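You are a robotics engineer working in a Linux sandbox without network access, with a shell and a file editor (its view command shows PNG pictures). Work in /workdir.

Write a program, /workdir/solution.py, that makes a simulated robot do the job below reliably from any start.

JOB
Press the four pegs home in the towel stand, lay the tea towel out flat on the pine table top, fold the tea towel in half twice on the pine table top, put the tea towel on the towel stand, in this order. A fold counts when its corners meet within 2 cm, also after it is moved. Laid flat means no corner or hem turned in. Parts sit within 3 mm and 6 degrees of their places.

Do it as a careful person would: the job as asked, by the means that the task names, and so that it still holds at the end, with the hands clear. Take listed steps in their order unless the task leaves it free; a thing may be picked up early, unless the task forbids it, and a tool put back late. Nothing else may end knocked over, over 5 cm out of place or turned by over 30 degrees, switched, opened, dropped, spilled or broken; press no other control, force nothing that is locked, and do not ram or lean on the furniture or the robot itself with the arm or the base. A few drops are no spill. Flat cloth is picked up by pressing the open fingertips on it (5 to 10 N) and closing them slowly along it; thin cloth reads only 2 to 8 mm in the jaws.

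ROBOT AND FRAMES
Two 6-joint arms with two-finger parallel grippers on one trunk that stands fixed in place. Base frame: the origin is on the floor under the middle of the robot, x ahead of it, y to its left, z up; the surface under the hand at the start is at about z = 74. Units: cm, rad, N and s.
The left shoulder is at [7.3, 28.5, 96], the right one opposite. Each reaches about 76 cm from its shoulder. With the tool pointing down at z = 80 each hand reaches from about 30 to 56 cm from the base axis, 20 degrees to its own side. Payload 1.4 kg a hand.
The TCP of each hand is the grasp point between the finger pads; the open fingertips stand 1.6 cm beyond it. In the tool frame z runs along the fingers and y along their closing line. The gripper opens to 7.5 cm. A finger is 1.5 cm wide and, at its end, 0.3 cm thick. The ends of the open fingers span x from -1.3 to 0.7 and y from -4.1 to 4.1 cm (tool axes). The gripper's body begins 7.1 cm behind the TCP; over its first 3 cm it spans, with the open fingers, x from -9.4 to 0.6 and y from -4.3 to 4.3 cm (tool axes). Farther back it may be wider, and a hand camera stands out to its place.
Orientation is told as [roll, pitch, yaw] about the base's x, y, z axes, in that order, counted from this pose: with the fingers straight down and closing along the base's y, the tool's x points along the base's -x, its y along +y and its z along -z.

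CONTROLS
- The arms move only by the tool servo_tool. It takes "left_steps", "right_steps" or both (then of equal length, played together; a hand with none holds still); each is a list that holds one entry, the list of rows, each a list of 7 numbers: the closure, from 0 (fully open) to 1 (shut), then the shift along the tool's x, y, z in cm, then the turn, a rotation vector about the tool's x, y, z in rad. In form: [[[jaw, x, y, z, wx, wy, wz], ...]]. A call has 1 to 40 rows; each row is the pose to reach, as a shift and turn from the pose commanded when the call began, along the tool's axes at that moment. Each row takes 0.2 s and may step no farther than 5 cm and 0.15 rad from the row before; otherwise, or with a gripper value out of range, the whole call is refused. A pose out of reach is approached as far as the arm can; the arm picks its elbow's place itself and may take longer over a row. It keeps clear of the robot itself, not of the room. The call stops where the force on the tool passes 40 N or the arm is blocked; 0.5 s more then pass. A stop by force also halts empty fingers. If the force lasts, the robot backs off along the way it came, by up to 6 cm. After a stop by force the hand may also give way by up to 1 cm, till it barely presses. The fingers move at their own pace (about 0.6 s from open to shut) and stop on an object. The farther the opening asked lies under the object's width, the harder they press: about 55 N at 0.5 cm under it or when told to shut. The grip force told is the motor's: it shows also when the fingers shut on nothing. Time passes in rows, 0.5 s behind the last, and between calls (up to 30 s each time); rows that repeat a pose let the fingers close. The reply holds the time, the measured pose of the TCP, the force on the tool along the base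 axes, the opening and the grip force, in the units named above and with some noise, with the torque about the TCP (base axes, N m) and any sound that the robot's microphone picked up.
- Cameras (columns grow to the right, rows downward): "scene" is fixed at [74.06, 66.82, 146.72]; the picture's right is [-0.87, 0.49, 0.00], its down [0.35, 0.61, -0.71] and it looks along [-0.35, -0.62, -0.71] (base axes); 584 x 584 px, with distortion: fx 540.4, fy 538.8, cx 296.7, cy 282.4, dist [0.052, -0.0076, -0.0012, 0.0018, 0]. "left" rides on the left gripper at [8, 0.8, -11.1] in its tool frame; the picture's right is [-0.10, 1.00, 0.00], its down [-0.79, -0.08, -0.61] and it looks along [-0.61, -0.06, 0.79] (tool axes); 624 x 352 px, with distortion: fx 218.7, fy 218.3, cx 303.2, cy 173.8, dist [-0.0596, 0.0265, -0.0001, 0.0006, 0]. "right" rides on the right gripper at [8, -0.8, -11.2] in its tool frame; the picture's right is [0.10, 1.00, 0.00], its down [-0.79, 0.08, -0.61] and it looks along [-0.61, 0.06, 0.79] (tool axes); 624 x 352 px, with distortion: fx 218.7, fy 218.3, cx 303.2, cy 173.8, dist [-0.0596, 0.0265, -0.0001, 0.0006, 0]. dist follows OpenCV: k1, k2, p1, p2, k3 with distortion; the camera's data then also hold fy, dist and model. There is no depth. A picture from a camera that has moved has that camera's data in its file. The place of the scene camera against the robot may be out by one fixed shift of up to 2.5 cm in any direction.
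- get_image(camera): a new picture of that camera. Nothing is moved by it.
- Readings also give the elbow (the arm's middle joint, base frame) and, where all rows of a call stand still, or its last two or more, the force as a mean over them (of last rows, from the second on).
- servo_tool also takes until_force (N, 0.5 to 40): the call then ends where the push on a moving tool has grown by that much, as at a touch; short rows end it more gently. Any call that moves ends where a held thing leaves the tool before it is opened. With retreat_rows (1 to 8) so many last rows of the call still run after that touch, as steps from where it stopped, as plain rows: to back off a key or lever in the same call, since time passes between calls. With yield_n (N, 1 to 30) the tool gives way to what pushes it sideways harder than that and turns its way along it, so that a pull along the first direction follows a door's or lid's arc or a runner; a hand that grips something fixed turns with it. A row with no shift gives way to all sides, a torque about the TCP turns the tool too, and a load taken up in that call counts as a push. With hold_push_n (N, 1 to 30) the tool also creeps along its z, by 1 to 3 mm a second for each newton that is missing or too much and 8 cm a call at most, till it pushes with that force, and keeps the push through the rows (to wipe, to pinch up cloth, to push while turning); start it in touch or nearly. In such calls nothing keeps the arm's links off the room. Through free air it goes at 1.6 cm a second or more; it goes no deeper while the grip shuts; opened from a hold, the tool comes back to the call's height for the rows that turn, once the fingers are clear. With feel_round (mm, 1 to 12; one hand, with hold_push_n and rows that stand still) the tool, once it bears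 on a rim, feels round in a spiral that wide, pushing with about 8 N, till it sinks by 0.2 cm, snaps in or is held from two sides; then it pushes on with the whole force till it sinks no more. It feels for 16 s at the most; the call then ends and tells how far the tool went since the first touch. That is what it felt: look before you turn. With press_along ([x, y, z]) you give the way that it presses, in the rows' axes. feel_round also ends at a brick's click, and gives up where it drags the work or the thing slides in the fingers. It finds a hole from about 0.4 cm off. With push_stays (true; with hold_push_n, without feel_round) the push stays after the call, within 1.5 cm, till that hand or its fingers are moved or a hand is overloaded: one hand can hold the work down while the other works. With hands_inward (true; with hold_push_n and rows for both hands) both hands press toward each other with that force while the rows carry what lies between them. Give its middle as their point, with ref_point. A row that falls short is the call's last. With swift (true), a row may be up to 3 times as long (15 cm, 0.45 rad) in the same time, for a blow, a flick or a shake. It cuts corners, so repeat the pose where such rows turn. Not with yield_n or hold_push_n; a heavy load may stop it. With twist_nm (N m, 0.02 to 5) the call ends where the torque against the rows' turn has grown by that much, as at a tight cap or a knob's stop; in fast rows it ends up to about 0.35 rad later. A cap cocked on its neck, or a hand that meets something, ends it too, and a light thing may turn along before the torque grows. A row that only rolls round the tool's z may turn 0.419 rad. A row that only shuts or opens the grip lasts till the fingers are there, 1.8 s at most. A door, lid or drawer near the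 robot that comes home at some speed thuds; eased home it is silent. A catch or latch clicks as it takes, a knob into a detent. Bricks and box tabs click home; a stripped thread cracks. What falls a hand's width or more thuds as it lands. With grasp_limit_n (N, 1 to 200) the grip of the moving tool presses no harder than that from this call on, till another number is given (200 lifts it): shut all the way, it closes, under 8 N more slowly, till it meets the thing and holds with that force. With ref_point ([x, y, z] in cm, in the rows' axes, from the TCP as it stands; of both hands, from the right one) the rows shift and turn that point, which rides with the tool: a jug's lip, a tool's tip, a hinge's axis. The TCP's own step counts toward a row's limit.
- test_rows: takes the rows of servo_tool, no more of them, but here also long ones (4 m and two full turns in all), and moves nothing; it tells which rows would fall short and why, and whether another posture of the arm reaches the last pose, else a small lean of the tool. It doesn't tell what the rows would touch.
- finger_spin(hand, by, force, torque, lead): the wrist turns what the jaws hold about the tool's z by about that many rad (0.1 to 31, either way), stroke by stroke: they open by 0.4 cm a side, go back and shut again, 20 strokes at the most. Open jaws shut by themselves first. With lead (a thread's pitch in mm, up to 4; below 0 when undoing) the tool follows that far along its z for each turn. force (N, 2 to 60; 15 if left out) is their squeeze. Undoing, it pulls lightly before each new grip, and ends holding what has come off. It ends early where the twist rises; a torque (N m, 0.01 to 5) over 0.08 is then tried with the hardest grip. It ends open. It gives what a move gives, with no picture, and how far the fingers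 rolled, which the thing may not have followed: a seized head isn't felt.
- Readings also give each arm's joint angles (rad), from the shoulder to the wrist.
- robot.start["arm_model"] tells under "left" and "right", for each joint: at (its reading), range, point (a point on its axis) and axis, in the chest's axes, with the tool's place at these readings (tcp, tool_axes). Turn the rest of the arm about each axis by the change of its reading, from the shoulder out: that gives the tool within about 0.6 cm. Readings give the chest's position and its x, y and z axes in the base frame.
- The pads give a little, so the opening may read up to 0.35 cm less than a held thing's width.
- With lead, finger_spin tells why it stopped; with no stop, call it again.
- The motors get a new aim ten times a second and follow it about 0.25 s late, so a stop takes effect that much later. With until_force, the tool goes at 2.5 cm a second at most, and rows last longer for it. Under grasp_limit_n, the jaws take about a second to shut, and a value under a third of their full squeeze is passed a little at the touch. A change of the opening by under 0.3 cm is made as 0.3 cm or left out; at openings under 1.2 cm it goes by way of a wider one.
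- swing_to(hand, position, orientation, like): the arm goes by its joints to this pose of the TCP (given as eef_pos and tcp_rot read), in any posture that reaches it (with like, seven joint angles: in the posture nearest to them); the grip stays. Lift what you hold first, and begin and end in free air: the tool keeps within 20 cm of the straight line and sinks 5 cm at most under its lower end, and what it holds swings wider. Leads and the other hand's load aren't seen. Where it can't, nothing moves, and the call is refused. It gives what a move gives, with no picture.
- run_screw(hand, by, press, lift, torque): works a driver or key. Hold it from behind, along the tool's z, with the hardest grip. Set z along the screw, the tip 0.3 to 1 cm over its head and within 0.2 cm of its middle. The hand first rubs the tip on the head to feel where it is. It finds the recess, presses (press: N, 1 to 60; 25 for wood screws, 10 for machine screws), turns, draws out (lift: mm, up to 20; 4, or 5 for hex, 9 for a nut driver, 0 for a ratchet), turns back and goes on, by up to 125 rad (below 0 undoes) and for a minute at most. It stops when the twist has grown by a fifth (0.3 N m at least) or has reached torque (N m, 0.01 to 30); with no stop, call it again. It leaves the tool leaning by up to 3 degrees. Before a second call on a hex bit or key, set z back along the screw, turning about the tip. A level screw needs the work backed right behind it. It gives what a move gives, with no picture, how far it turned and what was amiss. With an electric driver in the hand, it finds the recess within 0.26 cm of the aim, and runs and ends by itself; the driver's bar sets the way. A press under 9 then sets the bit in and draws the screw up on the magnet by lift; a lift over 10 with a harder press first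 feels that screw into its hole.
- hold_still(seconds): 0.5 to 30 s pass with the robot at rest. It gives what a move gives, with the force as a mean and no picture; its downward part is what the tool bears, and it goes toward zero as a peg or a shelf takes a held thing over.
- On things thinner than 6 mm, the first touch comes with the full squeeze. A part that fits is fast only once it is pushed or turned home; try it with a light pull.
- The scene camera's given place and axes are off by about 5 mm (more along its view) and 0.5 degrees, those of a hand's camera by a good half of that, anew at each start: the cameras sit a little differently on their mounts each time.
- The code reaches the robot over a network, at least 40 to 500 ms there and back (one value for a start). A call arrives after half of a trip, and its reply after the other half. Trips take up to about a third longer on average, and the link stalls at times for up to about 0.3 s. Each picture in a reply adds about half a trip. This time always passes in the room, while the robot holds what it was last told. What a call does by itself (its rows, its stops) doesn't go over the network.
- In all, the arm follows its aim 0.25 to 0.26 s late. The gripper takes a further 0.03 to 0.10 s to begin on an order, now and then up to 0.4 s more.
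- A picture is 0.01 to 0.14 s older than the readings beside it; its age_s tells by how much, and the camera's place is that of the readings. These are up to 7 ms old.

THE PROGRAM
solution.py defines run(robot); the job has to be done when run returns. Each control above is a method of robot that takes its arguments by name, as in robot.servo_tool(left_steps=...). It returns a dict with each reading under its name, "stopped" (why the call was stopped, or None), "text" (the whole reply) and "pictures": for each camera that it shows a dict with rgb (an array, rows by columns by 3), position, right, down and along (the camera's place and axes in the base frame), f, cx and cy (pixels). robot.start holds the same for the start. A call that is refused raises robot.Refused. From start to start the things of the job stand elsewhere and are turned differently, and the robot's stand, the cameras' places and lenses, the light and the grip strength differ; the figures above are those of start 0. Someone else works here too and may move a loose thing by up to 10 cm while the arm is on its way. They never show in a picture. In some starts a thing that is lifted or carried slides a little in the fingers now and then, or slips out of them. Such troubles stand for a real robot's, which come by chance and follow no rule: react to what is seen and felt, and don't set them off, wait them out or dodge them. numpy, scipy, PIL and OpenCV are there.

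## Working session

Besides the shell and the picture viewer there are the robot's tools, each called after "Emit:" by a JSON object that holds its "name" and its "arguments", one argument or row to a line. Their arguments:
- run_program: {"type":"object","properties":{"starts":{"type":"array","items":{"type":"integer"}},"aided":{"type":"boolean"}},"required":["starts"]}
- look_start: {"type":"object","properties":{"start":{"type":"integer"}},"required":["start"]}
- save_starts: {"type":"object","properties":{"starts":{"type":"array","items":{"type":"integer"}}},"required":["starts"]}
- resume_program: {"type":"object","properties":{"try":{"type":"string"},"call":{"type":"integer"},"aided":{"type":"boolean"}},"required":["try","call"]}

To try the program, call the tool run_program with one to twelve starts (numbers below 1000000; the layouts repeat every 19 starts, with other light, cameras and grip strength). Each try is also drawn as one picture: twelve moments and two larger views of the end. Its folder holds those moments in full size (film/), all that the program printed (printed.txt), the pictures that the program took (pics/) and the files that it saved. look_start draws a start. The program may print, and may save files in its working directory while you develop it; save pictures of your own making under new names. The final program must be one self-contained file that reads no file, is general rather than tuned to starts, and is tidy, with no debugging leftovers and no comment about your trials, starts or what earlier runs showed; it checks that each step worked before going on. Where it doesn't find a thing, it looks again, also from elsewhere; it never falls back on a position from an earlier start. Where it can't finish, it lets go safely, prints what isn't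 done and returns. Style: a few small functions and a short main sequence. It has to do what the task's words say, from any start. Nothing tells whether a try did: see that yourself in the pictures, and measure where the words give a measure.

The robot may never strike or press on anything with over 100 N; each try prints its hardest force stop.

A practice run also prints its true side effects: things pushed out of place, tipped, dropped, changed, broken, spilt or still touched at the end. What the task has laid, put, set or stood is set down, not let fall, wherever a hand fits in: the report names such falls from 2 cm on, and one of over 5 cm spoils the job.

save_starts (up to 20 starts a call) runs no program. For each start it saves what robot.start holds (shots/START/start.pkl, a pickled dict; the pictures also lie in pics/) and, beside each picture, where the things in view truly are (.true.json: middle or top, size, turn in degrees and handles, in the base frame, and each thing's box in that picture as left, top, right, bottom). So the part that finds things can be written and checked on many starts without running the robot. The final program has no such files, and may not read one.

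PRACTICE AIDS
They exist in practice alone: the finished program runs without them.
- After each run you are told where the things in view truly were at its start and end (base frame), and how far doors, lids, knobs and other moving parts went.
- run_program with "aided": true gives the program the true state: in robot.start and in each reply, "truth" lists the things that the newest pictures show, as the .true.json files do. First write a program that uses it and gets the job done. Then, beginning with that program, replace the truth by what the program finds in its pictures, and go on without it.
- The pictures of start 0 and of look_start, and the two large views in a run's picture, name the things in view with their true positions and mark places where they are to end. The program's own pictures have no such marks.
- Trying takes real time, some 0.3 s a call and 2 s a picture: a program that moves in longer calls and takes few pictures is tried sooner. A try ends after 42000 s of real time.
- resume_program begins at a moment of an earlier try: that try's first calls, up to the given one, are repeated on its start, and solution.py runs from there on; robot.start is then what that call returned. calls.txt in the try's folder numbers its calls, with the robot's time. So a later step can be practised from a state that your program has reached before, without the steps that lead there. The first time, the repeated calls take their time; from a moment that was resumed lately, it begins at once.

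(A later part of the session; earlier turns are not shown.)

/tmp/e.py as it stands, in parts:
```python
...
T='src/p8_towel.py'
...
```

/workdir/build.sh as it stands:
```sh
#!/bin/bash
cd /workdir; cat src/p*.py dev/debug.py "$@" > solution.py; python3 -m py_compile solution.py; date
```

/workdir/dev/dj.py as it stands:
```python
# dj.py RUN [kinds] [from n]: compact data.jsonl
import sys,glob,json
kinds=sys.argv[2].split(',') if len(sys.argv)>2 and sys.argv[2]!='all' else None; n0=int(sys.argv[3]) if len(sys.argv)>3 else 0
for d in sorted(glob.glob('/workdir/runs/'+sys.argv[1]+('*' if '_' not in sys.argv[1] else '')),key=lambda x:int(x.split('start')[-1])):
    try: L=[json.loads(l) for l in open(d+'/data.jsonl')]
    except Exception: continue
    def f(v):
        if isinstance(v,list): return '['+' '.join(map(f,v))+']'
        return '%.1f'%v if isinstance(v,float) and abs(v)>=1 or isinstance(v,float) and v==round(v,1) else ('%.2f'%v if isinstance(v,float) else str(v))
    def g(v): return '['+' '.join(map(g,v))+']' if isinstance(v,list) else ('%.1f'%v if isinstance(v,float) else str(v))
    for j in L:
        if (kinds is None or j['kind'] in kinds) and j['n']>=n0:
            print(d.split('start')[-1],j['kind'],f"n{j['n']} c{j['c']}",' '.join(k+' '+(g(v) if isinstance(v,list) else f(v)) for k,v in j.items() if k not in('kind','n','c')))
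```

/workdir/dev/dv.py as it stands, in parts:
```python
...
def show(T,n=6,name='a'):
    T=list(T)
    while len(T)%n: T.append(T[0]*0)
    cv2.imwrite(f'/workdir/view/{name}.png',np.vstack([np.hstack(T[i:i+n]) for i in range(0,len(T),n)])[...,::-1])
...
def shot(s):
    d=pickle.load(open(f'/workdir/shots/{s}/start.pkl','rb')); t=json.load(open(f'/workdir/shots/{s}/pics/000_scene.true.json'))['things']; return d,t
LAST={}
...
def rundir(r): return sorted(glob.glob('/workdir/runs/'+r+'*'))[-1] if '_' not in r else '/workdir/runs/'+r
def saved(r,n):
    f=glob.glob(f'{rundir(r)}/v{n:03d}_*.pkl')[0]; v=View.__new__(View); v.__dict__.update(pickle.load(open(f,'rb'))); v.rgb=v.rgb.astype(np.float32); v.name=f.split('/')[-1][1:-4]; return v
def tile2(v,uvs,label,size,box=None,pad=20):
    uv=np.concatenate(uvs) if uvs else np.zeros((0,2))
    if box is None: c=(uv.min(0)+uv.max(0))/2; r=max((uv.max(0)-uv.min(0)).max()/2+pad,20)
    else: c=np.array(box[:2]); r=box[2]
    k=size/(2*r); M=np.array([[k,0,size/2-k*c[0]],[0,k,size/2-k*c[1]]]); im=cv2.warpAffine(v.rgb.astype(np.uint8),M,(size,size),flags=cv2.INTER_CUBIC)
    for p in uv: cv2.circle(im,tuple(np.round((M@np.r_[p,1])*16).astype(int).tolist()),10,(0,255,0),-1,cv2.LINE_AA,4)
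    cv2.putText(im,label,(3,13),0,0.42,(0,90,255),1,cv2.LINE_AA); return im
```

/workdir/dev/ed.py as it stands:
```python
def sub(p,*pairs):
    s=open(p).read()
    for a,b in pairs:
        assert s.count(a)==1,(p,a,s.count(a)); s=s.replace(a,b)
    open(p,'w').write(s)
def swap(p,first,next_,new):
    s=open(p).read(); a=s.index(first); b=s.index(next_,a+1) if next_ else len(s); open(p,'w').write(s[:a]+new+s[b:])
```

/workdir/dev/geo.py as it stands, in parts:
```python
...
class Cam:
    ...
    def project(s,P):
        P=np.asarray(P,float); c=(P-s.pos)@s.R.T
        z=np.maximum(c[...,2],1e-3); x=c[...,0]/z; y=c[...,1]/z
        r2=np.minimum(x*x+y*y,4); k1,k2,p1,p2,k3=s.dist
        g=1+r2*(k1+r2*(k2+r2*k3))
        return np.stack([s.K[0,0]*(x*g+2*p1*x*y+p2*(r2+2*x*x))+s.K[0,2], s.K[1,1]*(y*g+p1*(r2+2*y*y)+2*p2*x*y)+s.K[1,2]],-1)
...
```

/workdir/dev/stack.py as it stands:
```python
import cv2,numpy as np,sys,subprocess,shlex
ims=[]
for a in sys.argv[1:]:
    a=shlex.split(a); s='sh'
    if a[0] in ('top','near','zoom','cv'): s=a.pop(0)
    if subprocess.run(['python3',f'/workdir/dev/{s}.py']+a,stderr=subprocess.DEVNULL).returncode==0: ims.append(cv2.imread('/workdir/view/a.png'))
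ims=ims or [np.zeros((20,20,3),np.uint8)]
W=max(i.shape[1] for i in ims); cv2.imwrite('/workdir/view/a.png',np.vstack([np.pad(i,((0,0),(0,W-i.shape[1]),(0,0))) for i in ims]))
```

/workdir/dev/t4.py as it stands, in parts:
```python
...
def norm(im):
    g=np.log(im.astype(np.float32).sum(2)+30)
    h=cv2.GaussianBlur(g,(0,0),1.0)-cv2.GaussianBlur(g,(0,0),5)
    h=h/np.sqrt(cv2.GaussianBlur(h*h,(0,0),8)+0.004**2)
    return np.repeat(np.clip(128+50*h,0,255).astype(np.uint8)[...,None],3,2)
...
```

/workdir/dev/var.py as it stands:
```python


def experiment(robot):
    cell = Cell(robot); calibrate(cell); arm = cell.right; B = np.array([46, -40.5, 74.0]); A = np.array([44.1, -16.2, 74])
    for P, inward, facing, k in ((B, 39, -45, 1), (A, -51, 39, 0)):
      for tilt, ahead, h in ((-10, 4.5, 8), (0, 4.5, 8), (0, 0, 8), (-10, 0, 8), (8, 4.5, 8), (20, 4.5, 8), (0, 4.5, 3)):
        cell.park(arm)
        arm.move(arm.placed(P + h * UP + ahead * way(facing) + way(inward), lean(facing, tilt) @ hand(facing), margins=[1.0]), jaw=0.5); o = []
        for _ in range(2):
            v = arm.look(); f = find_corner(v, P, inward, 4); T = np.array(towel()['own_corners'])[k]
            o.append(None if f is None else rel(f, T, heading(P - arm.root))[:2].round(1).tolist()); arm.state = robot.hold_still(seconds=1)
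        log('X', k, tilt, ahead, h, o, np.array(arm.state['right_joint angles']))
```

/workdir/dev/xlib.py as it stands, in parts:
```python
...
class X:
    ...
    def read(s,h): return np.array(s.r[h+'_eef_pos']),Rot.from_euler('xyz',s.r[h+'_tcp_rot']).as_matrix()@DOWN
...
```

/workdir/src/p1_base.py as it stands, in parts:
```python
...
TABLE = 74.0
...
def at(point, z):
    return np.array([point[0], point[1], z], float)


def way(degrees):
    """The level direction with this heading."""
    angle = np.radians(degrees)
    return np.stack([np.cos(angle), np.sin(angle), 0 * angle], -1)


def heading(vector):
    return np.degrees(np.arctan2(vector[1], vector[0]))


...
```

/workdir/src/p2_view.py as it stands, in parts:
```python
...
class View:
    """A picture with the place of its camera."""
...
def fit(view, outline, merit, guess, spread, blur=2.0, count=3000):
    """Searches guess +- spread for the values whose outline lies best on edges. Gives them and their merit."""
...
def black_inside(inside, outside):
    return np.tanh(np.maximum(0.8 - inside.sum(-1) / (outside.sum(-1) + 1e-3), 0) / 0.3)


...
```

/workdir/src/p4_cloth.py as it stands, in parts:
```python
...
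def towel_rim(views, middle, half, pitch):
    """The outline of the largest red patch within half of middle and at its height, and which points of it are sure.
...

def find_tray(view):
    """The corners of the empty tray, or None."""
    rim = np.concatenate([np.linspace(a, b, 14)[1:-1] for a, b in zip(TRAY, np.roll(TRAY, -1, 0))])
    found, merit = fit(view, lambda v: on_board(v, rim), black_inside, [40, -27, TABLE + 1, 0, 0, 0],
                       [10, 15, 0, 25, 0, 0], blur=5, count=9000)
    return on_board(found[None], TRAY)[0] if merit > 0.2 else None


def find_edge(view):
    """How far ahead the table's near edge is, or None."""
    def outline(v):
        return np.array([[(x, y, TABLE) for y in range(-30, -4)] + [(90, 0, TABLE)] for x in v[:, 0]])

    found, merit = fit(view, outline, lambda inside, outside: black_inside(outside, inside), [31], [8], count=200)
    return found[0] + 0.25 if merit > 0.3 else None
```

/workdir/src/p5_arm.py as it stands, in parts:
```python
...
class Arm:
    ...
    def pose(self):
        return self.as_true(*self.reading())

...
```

```bash
cd /workdir; cat dev/dv.py; cat > dev/sc.py <<'E'
# sc.py RUN:n,RUN:n size half [x,y,z]: scene crops about a place
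exec(open('/workdir/dev/dv.py').read())
size=int(sys.argv[2]); half=float(sys.argv[3]); o=np.array(list(map(float,sys.argv[4].split(',')))) if len(sys.argv)>4 else np.array([48,-3,76.]); T=[]
for x in sys.argv[1].split(','):
    r,n=x.split(':'); v=saved(r,int(n)); p=v.project(o); k=half/norm(o-v.eye)*v.focal[0]
    uv=[v.project(np.array(t['own_corners'])) for t in v.truth or [] if t['name']=='tea towel']
    T.append(tile2(v,uv,r[-2:]+':'+v.name[:5],size,(p[0],p[1],k)))
show(T,min(len(T),1200//size))
E
sed -i "s/('top','near','zoom','cv')/('top','near','zoom','cv','sc')/" dev/stack.py
python3 dev/stack.py "099_start60 97-102 200 full" "099_start68 93-98 200 full" "sc 099_start60:104,099_start63:104,099_start61:100,099_start68:100 300 28"
```

```text
import sys,glob,pickle,time
for f in sorted(glob.glob('/workdir/src/p*.py')): exec(compile(open(f).read(),f,'exec'))
np.set_printoptions(precision=2,suppress=True,linewidth=200)
def tile(view,outs,label='',size=200,pad=25):
    uv=np.concatenate([view.project(o) for o in outs]); c=(uv.min(0)+uv.max(0))/2; r=max((uv.max(0)-uv.min(0)).max()/2+pad,20); k=size/(2*r)
    M=np.array([[k,0,size/2-k*c[0]],[0,k,size/2-k*c[1]]]); im=cv2.warpAffine(view.rgb.astype(np.uint8),M,(size,size),flags=cv2.INTER_CUBIC)
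    for p in uv: cv2.circle(im,tuple(np.round((M@np.r_[p,1])*16).astype(int).tolist()),12,(0,255,0),-1,cv2.LINE_AA,4)
    cv2.putText(im,label,(3,13),0,0.42,(0,90,255),1,cv2.LINE_AA); return im
def show(T,n=6,name='a'):
    T=list(T)
    while len(T)%n: T.append(T[0]*0)
    cv2.imwrite(f'/workdir/view/{name}.png',np.vstack([np.hstack(T[i:i+n]) for i in range(0,len(T),n)])[...,::-1])
import json
def shot(s):
    d=pickle.load(open(f'/workdir/shots/{s}/start.pkl','rb')); t=json.load(open(f'/workdir/shots/{s}/pics/000_scene.true.json'))['things']; return d,t
LAST={}
def note(v,o,m,x): LAST.update(v=v,o=o,m=m,x=x)
def rundir(r): return sorted(glob.glob('/workdir/runs/'+r+'*'))[-1] if '_' not in r else '/workdir/runs/'+r
def saved(r,n):
    f=glob.glob(f'{rundir(r)}/v{n:03d}_*.pkl')[0]; v=View.__new__(View); v.__dict__.update(pickle.load(open(f,'rb'))); v.rgb=v.rgb.astype(np.float32); v.name=f.split('/')[-1][1:-4]; return v
def tile2(v,uvs,label,size,box=None,pad=20):
    uv=np.concatenate(uvs) if uvs else np.zeros((0,2))
    if box is None: c=(uv.min(0)+uv.max(0))/2; r=max((uv.max(0)-uv.min(0)).max()/2+pad,20)
    else: c=np.array(box[:2]); r=box[2]
    k=size/(2*r); M=np.array([[k,0,size/2-k*c[0]],[0,k,size/2-k*c[1]]]); im=cv2.warpAffine(v.rgb.astype(np.uint8),M,(size,size),flags=cv2.INTER_CUBIC)
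    for p in uv: cv2.circle(im,tuple(np.round((M@np.r_[p,1])*16).astype(int).tolist()),10,(0,255,0),-1,cv2.LINE_AA,4)
    cv2.putText(im,label,(3,13),0,0.42,(0,90,255),1,cv2.LINE_AA); return im
```

View /workdir/view/a.png

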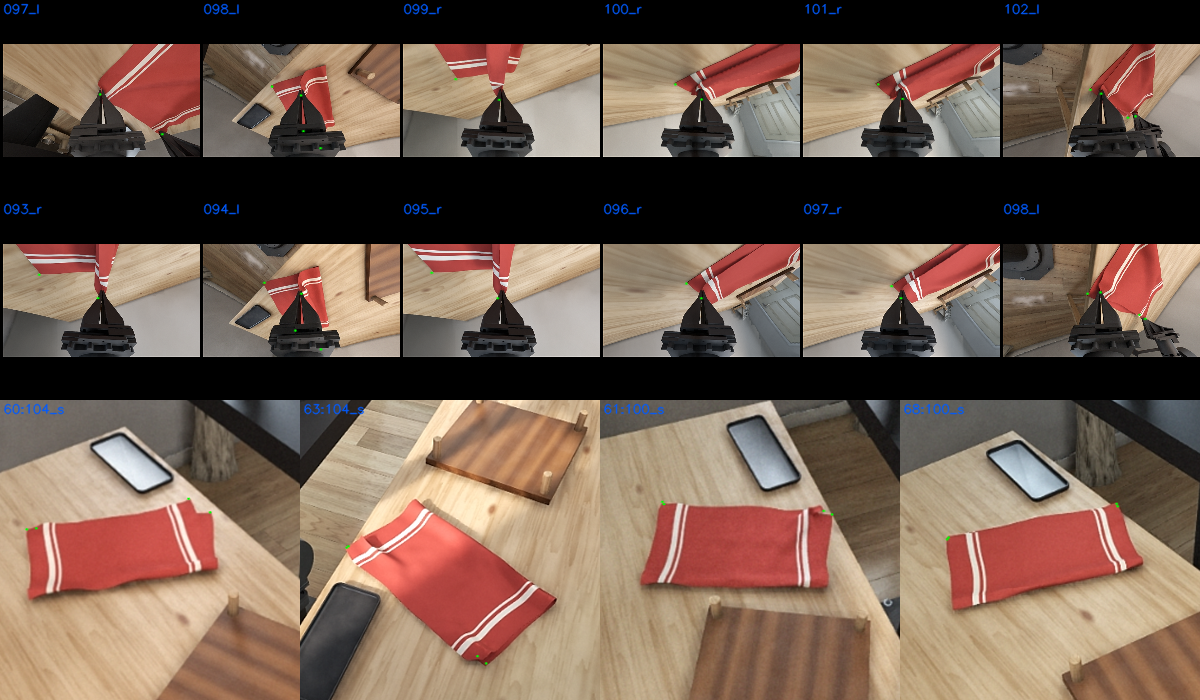

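```bash
cd /workdir; for s in 60 63 61 62; do echo == $s; grep -v -E "peck|fit|held|DONE|press|carried|snap|shifts" runs/099_start$s/log.txt | cut -c1-190 | head -14; done; python3 dev/dj.py 099_start60 corner,pinch 74 | cut -c1-200 | head -16
```

```text
== 60
  25.9 c18 p6 calibration [51.06, 34.3, 24.54] [[-0.02, 0.09, 0.09], [0.54, -1.46, -4.65], [1.11, 1.4, -5.2]] [0.42, 0.54, -0.62] 5.5 [4, 3, 4, 4, 3] [51.1, 34.1, 74.8]
 420.7 c320 p84   width [0.16, 0.12] [0.13, 0.11] 52.9 49.6
 499.1 c374 p100 close look True -2.21 -0.4
 608.4 c461 p119 span 18.73
 629.8 c471 p122 close look True 0.18 -0.01
== 63
  26.9 c18 p6 calibration [50.21, 33.62, -6.84] [[-0.02, 0.15, -0.11], [1.06, 2.77, 0.87], [1.13, 2.64, 1.24]] [-0.09, -0.66, -1.28] 8.2 [4, 3, 3, 3, 3] [50.0, 33.9, 74.8]
 352.0 c265 p71   width [3.74, 0.17] [3.74, 0.14] 0.1 54.9
 406.3 c293 p79   width [0.12, 0.12] [0.0, 0.1] 41.8 54.9
 521.7 c369 p100 close look True -0.95 -0.14
 635.9 c451 p117 span 18.51
 657.8 c461 p120 close look True -0.1 0.66
== 61
  27.0 c18 p6 calibration [51.91, 24.48, -25.51] [[-0.08, 0.14, 0.18], [1.89, -0.97, -3.52], [-0.91, -0.65, -2.61]] [0.13, 0.3, -0.33] 6.49 [4, 4, 4, 3, 4] [52.1, 24.2, 74.8]
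 464.0 c332 p91   width [0.09, 0.13] [0.07, 0.1] 52.3 51.6
 495.8 c347 p96 close look True 0.07 0.05
 611.8 c425 p111   width [0.51, 0.23] [0.17, 0.23] 51.9 38.1
 613.3 c428 p113 span 16.52
 635.7 c438 p116 close look True -0.09 0.59
== 62
  25.5 c18 p6 calibration [49.54, 34.23, 21.14] [[0.08, -0.04, 0.08], [-1.16, 4.66, -2.65], [0.47, 3.2, 0.83]] [0.24, 0.84, -1.75] 6.5 [4, 3, 3, 4, 1] [49.5, 34.2, 74.8]
 481.7 c368 p103   width [0.16, 0.16] [0.12, 0.16] 52.8 52.7
 587.0 c444 p125 Traceback (most recent call last):
  File "solution.py", line 1271, in run
    (experiment if 'experiment' in globals() else _run)(Spy(robot))
    ~~~~~~~~~~~~~~~~~~~~~~~~~~~~~~~~~~~~~~~~~~~~~~~~~~~^^^^^^^^^^^^
  File "solution.py", line 1231, in run
    towel_stages(cell)
    ~~~~~~~~~~~~^^^^^^
  File "solution.py", line 1221, in towel_stages
    lift_towel(cell, lay_flat(cell))
                     ~~~~~~~~^^^^^^
  File "solution.py", line 1091, in lay_flat
    raise Trouble("the towel does not lie flat")
60 corner n75 c287 which B inward 38 found [45.9 -39.9] true [[-0.3 -0.5 0.1]]
60 pinch n78 c296 side right w 0.12 jaws [[-0.8 0.1 -1.1]] at [[0.8 -0.6 0.1]] roll 2.5 tilt 1 open 2.9
60 corner n80 c307 which A inward -52 found [40.0 -2.9] true [[-0.5 -0.1 0.2]]
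60 corner n81 c310 which A inward -52 found [40.0 -2.8] true [[-0.5 -0.1 0.2]]
60 pinch n84 c319 side left w 0.16 jaws [[-0.2 -0.1 -0.5]] at [[0.7 -0.9 0.5]] roll 2.6 tilt 0 open 3.4
60 corner n86 c328 which A inward -33 found [42.0 -3.6] true [[-0.6 0.0 0.7]]
60 corner n90 c342 which B inward 57 found [49.1 -35.2] true [[-0.2 -0.1 1.0]]
60 pinch n93 c351 side right w 0.16 jaws [[-0.5 -0.1 -1.7]] at [[0.3 -0.6 0.9]] roll 2.7 tilt 0 open 2.9
60 corner n94 c355 which A inward -33 found [40.9 -4.7] true [[-0.4 0.1 0.2]]
60 pinch n97 c364 side left w 0.17 jaws [[0.3 -0.0 -0.9]] at [[0.2 -0.8 -0.1]] roll 2.3 tilt 0 open 3.4
60 corner n98 c369 which D inward 25 found [30.5 -8.3] true [[0.2 -0.2 0.1]]
60 corner n99 c371 which C inward 115 found [62.9 -17.7] true [[-0.8 0.1 0.1]]
60 corner n100 c374 which BC inward 119 found [62.7 -20.0] true [[4.3 -0.4 3.6] [0.0 -0.1 0.1]]
60 corner n107 c407 which AD inward 29 found None true [[-0.2 -5.1 0.4] [1.4 0.4 0.1]]
60 corner n108 c410 which AD inward 29 found [33.1 -13.1] true [[-0.2 0.3 0.4] [1.5 5.9 0.1]]
60 corner n110 c421 which AD inward 29 found None true [[-0.5 -5.2 0.2] [1.4 0.4 0.1]]
```

```bash
cd /workdir; python3 dev/dj.py 099_start62 flat,iron0,pinch | cut -c1-220; python3 dev/dj.py 099_start63 flat,iron0,pinch | cut -c1-220 | head -7; python3 dev/stack.py "sc 099_start60:96,099_start63:96,099_start61:92,099_start68:92 300 35 50,-10,78"  "sc $(python3 - <<'E'
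import json
print(','.join('099_start62:%d'%j['n'] for j in map(json.loads,open('/workdir/runs/099_start62/data.jsonl')) if j['kind']=='flat'),end='')
print(','+','.join('099_start63:%d'%j['n'] for j in map(json.loads,open('/workdir/runs/099_start63/data.jsonl')) if j['kind']=='flat'))
E
) 300 35 64,-14,74"
```

```text
62 pinch n68 c250 side right w 0.12 jaws [[0.1 0.0 -0.9]] at [[-0.1 -0.4 0.3]] roll 2.5 tilt 0 open 2.9
62 pinch n74 c272 side left w 0.0 jaws [[-1.0 -1.1 1.1]] at [[0.7 -0.6 -0.0]] roll 2.6 tilt 0 open 3.4
62 pinch n78 c284 side left w 0.0 jaws [[-1.6 -1.2 1.2]] at [[1.0 -0.3 0.8]] roll 2.8 tilt 0 open 3.5
62 pinch n82 c297 side left w 0.0 jaws [[-0.9 -1.1 1.5]] at [[0.9 -0.4 0.7]] roll 2.7 tilt 0 open 3.8
62 pinch n86 c309 side left w 0.16 jaws [[-0.4 -0.4 -0.1]] at [[0.7 -0.3 0.5]] roll 2.6 tilt 0 open 3.5
62 iron0 n89 c326 z0 0.7 z [0.2 0.2 0.1 0.1]
62 flat n91 c330 ok False seen [32.5 39.5 33.0 35.9] area 0.92 open 0.98 top 1.9 sides [33.2 40.0 31.0 37.5] z [0.2 0.2 0.1 0.1]
62 pinch n95 c342 side right w 0.16 jaws [[0.1 0.0 -0.9]] at [[-0.2 -0.5 0.3]] roll 2.8 tilt 1 open 2.9
62 pinch n99 c355 side left w 0.0 jaws [[-0.4 -0.9 1.2]] at [[0.1 -0.3 -0.0]] roll 2.4 tilt 0 open 3.4
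62 pinch n103 c367 side left w 0.16 jaws [[-0.1 -0.3 -0.9]] at [[0.3 -0.6 0.0]] roll 2.6 tilt 0 open 3.5
62 iron0 n106 c384 z0 0.6 z [0.2 0.6 0.1 2.3]
62 flat n108 c387 ok False seen [32.9 39.3 33.1 37.3] area 0.95 open 1.0 top 2.3 sides [33.3 39.7 32.7 38.1] z [0.2 0.6 0.1 2.3]
62 pinch n112 c399 side right w 0.23 jaws [[0.1 -0.0 -0.2]] at [[-0.2 -0.6 0.8]] roll 2.5 tilt 1 open 2.9
62 pinch n116 c412 side left w 0.0 jaws [[-0.4 -0.5 0.9]] at [[0.1 -0.3 0.0]] roll 2.5 tilt 0 open 3.4
62 pinch n120 c424 side left w 0.16 jaws [[-0.3 -0.3 -0.1]] at [[0.1 -0.4 -0.0]] roll 2.5 tilt 0 open 3.5
62 iron0 n123 c441 z0 1.4 z [0.3 0.1 0.1 2.2]
62 flat n125 c444 ok False seen [33.2 38.6 33.0 37.5] area 0.95 open 1.0 top 2.2 sides [32.8 39.2 32.9 38.7] z [0.3 0.1 0.1 2.2]
63 pinch n73 c268 side right w 0.14 jaws [[-1.0 0.2 0.0]] at [[0.7 -0.5 0.2]] roll 2.5 tilt 1 open 2.9
63 pinch n79 c290 side left w 0.12 jaws [[-0.7 -0.1 -0.2]] at [[0.2 -0.8 0.2]] roll 2.2 tilt 0 open 3.4
63 iron0 n82 c308 z0 0.7 z [0.5 0.1 0.1 0.1]
63 flat n85 c317 ok True seen [33.4 38.1 33.5 39.5] area 0.97 open 1.0 top 1.2 sides [32.3 38.8 34.0 39.8] z [0.5 0.1 0.1 0.1]
63 pinch n89 c329 side right w 0.19 jaws [[0.2 0.1 -0.0]] at [[-0.4 0.1 0.2]] roll 2.6 tilt 1 open 2.9
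63 pinch n95 c353 side left w 0.17 jaws [[0.3 -0.0 -1.2]] at [[0.2 -0.5 0.3]] roll 1.9 tilt 0 open 3.4
63 pinch n117 c451 side left w 0.17 jaws [] at [] roll -2.9 tilt 1 open 3.4
```

View /workdir/view/a.png

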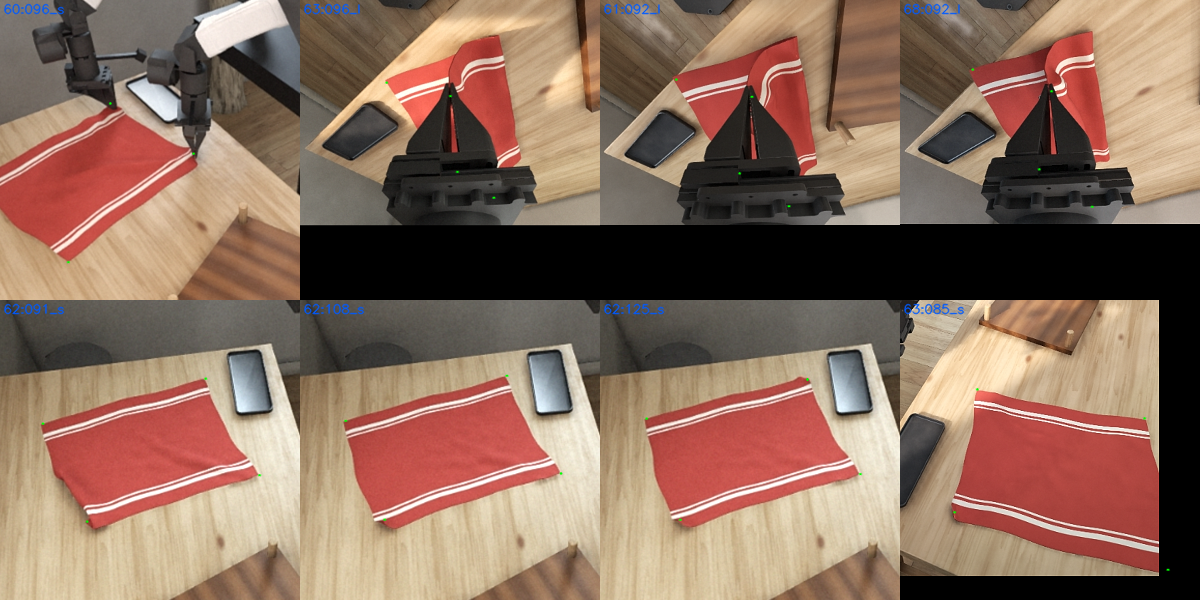

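```bash
cd /workdir; python3 - <<'E'
exec(open('/workdir/dev/dv.py').read())
T=[]
for s in range(19):
    d,t=shot(s); v=View(d['pictures']['right']) ; vs=View(d['pictures']['scene'])
    p=vs.project(np.array([52,-48,74.])); T.append(tile2(vs,[vs.project(np.array([[x,-44,74.] for x in (30,45,60)]))],str(s),170,(p[0],p[1],130)))
show(T,7)
E
```

```text
(no output)
```

View /workdir/view/a.png

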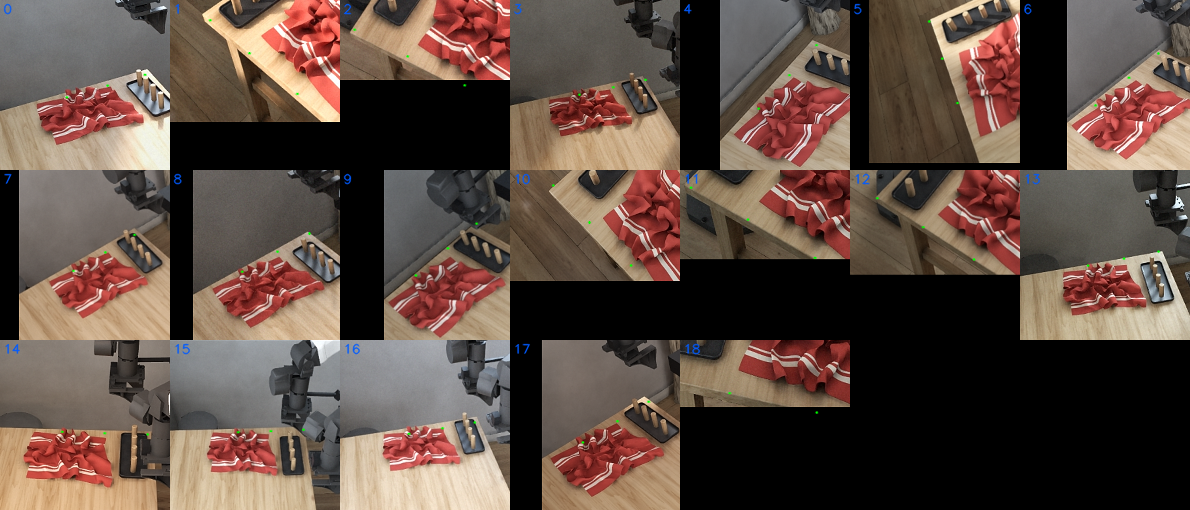

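```bash
cd /workdir; python3 dev/stack.py "cv $(python3 - <<'E'
import json
o=[]
for s in range(59,71):
    j=[j for j in map(json.loads,open(f'/workdir/runs/099_start{s}/data.jsonl')) if j['kind']=='corner'][0]; o.append(f"099_start{s}:{j['n']}")
print(','.join(o))
E
) - 200 10"; python3 dev/dj.py 099 edge | tr '\n' ' '; cat dev/mk.py; sed -n '1,/^    return cell/p' dev/clib.py
```

```text
59 edge n64 c242 x 29.2 60 edge n71 c277 x None 60 edge n72 c280 x 29.6 61 edge n65 c245 x None 61 edge n66 c248 x 29.7 62 edge n62 c234 x 29.3 63 edge n66 c248 x 29.0 64 edge n64 c240 x 29.4 65 edge n65 c245 x 29.6 66 edge n64 c240 x 29.8 67 edge n64 c240 x 29.6 68 edge n65 c243 x 29.3 69 edge n65 c245 x 29.2 70 edge n66 c250 x 29.3 # mk.py RUN_start "experiment file": build a resume experiment with that try's calibration
import sys,re,subprocess
log=open(f'/workdir/runs/{sys.argv[1]}/log.txt').read(); m=re.findall(r'calibration (\[.*?\]) (\[\[.*?\]\]) (\[.*?\])',log)[-1]
lib=open('/workdir/dev/clib.py').read(); lib=lib[lib.index('def resumed'):lib.index('    return cell')+16]
body=open(sys.argv[2]).read() if sys.argv[2].endswith('.py') else 'def experiment(robot):\n    cell = resumed(robot)\n    '+sys.argv[2]+'\n'
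open('/workdir/dev/var.py','w').write(f'\n\nCAL = {{0: ({", ".join(m)})}}\n'+lib.replace('start=None','start=0')+'\n'+'\n'.join(sys.argv[3:])+'\n'+body)
subprocess.run(['/workdir/build.sh','dev/spy.py','dev/var.py'])


# ---- cloth experiments
CAL = {0: ([47.95, 27.23, -3.31], [[0.04, -0.32, 0.12], [-1.0, -2.45, 2.97], [0.42, -0.54, -2.44]], [0.77, 0.48, -0.97]),
       10: ([51.86, 29.41, 15.08], [[0.03, 0.24, -0.2], [0.26, 3.63, 0.51], [1.71, 1.23, -2.2]], [-0.34, 0.19, -0.4]),
       11: ([51.69, 37.25, -10.38], [[0.09, -0.06, -0.09], [-1.71, -2.7, -1.34], [-0.53, 5.72, -1.86]], [1.24, -1.28, -0.17]),
       12: ([51.42, 35.05, 18.93], [[-0.22, -0.02, 0.34], [0.33, -3.1, 0.7], [0.34, 2.33, -1.18]], [-0.01, -0.02, -0.34]),
       2: ([50.01, 41.83, 8.02], [[0.16, -0.0, -0.01], [-2.04, -1.5, 0.56], [2.08, -1.09, -5.65]], [0.74, -0.22, -0.2]),
       8: ([50.16, 30.68, 17.93], [[0.08, 0.16, 0.46], [-1.02, 2.84, 1.76], [1.26, -1.53, -2.0]], [-0.6, 0.74, -0.46]),
       9: ([50.64, 35.45, -5.15], [[-0.12, 0.17, -0.27], [0.53, 2.58, -1.02], [0.99, 2.95, -0.11]], [-0.13, -0.29, -0.1])}
def resumed(robot, start=None):
    robot.start = dict(robot.start, **{'chest position': [0, 0, 96.0], 'arm_model': {h: {'point': [[6.0, y, -4.09]]} for h, y in (('left', 30.), ('right', -30.))}})
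    cell = Cell(robot); pic = robot.get_image(camera='scene')['pictures']['scene']; eye = np.array(pic['position'])
    if start is None:
        c = truth('towel stand')[0]['centre']; start = min(CAL, key=lambda s: norm(np.array(CAL[s][0][:2]) - c[:2]))
    stand, tw, shift = CAL[start]; tw = np.radians(tw)
    cell.stand, cell.scene_error = np.array(stand), (motion(eye, tw[0]), np.array(shift)); cell.left.twist, cell.right.twist = tw[1:]
    for arm in (cell.left, cell.right):
        arm.jaw = float(arm.width() < 0.8) or 1 - arm.width() / 7.5
        arm.command = arm.reading()
    return cell
```

View /workdir/view/a.png

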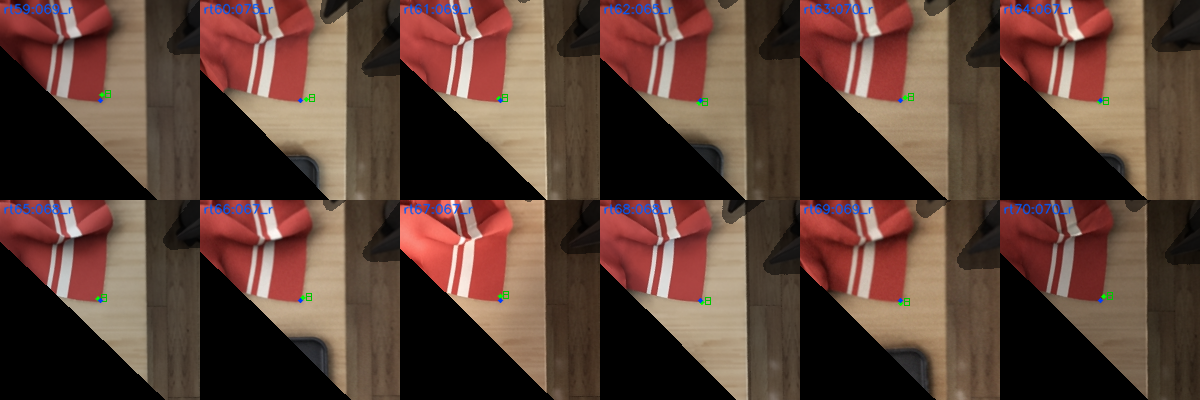

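```bash
cd /workdir; cp -r src dev/src_099; python3 - <<'E'
exec(open('dev/ed.py').read())
swap('src/p4_cloth.py','def find_edge(view):',None,'''def find_edge(view, guess, inward, spread):
    """The point across from guess on the table's edge, with the table lying towards inward; or None."""
    line = at(guess, TABLE) + np.r_[np.arange(-12, 13)[:, None] * way(inward + 90), [60 * way(inward)]]
    found, merit = fit(view, lambda v: line + v[:, None] * way(inward),
                       lambda inside, outside: black_inside(outside, inside), [0], [spread], count=200)
    return at(guess, TABLE) + (found[0] + 0.25) * way(inward) if merit > 0.3 else None
''')
sub('src/p4_cloth.py',('def find_tray(view):','''def corner_heading(view, tip, guess):
    """The heading from a corner's tip into the cloth, midway between its hems."""
    spokes = towel_rim([view], tip, 10, 0.08)[0] - tip
    angles = (heading(spokes[abs(norm(spokes) - 3.2) < 0.6].T) - guess + 180) % 360 - 180
    return guess + (np.percentile(angles, [20, 80]).mean() if len(angles) else 0)


def find_tray(view):'''))
E
cat > dev/t41.py <<'E'
exec(open('/workdir/dev/dv.py').read())
for s in range(59,71):
    r=f'099_start{s}'; J=[j for j in map(json.loads,open(rundir(r)+'/data.jsonl')) if j['kind']=='corner' and j['found']]; o=[]
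    for k,j in enumerate(J):
        c=np.array(j['found']+[74.]); v=saved(r,j['n'])
        if k==0: nrm,true=90,-45
        elif c[0]<29.5 and v.pose[0][2]<88 and v.width>3: nrm,true=0,29.5
        else: continue
        e=find_edge(v,c+(true-c@way(nrm))*way(nrm),nrm,3); t=np.array(j['true'])[:,:2]; err=(t[:,:1]*way(j['inward'])+t[:,1:]*way(j['inward']+90))@way(nrm)
        o.append('%s%s e%s m%.2f c%.2f h%d'%(v.name[4],j['which'][:2]+str(len(j['which'])),'None' if e is None else '%.2f'%(e@way(nrm)-true),LAST['m'],-err.min(),corner_heading(v,c,j['inward'])))
    print(s,' | '.join(o[:1]+o[1::2]))
E
python3 dev/t41.py
```

```text
59 rB1 eNone m0.27 c0.14 h37 | rAD2 eNone m0.03 c0.29 h23 | rAD2 eNone m0.06 c0.28 h27
60 rB1 e0.65 m0.43 c0.58 h36 | rAD2 eNone m0.04 c0.55 h28 | lAB2 eNone m0.08 c0.06 h23
61 rB1 e-0.01 m0.43 c-0.16 h38 | rAD2 eNone m0.10 c0.34 h32 | lAB4 eNone m0.18 c-0.37 h28 | lAB4 eNone m0.07 c-0.21 h26
62 rB1 e-0.06 m0.56 c-0.13 h37
63 rB1 e0.36 m0.35 c0.48 h37 | rAD2 eNone m0.16 c0.43 h18 | rAD2 eNone m0.07 c0.00 h26 | lAB2 eNone m0.22 c-0.10 h11
64 rB1 e0.15 m0.31 c-0.09 h37 | rAD2 eNone m0.04 c0.26 h23 | lAB4 eNone m0.23 c-0.07 h26
65 rB1 e-0.20 m0.45 c-0.24 h38 | rAD2 eNone m0.09 c0.39 h26 | lAB4 eNone m0.11 c0.01 h23
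66 rB1 eNone m0.30 c0.24 h38 | rAD2 eNone m0.04 c0.53 h24 | lAB4 eNone m0.07 c-0.20 h25
67 rB1 e0.09 m0.58 c-0.01 h37 | rAD2 eNone m0.10 c0.61 h17 | rAD2 eNone m0.05 c0.46 h20 | lAB4 eNone m0.17 c0.24 h31
68 rB1 e0.13 m0.51 c0.14 h38 | rAD2 eNone m0.07 c-0.02 h23 | rAD2 eNone m0.05 c-0.21 h23 | lAB4 eNone m0.10 c0.01 h31
69 rB1 eNone m0.19 c0.01 h37 | rAD2 eNone m0.07 c0.17 h21 | rAD2 eNone m0.03 c0.05 h27 | lAB4 eNone m0.07 c-0.18 h25
70 rB1 e0.29 m0.57 c0.33 h37 | rAD2 eNone m0.10 c0.21 h27 | rAD2 eNone m0.05 c0.06 h28
```

```bash
cd /workdir; python3 dev/stack.py "cv $(python3 - <<'E'
import json
o=[[],[]]
for s in (59,61,64,65,67,68):
    J=[j for j in map(json.loads,open(f'/workdir/runs/099_start{s}/data.jsonl'))]
    K=[i for i,j in enumerate(J) if j['kind']=='face']
    for k in (0,1):
        j=[j for j in J[:K[k]] if j['kind']=='corner'][-1]; o[k].append(f"099_start{s}:{j['n']}")
print(','.join(o[0]+o[1]))
E
) - 200 12"
```

```text
(no output)
```

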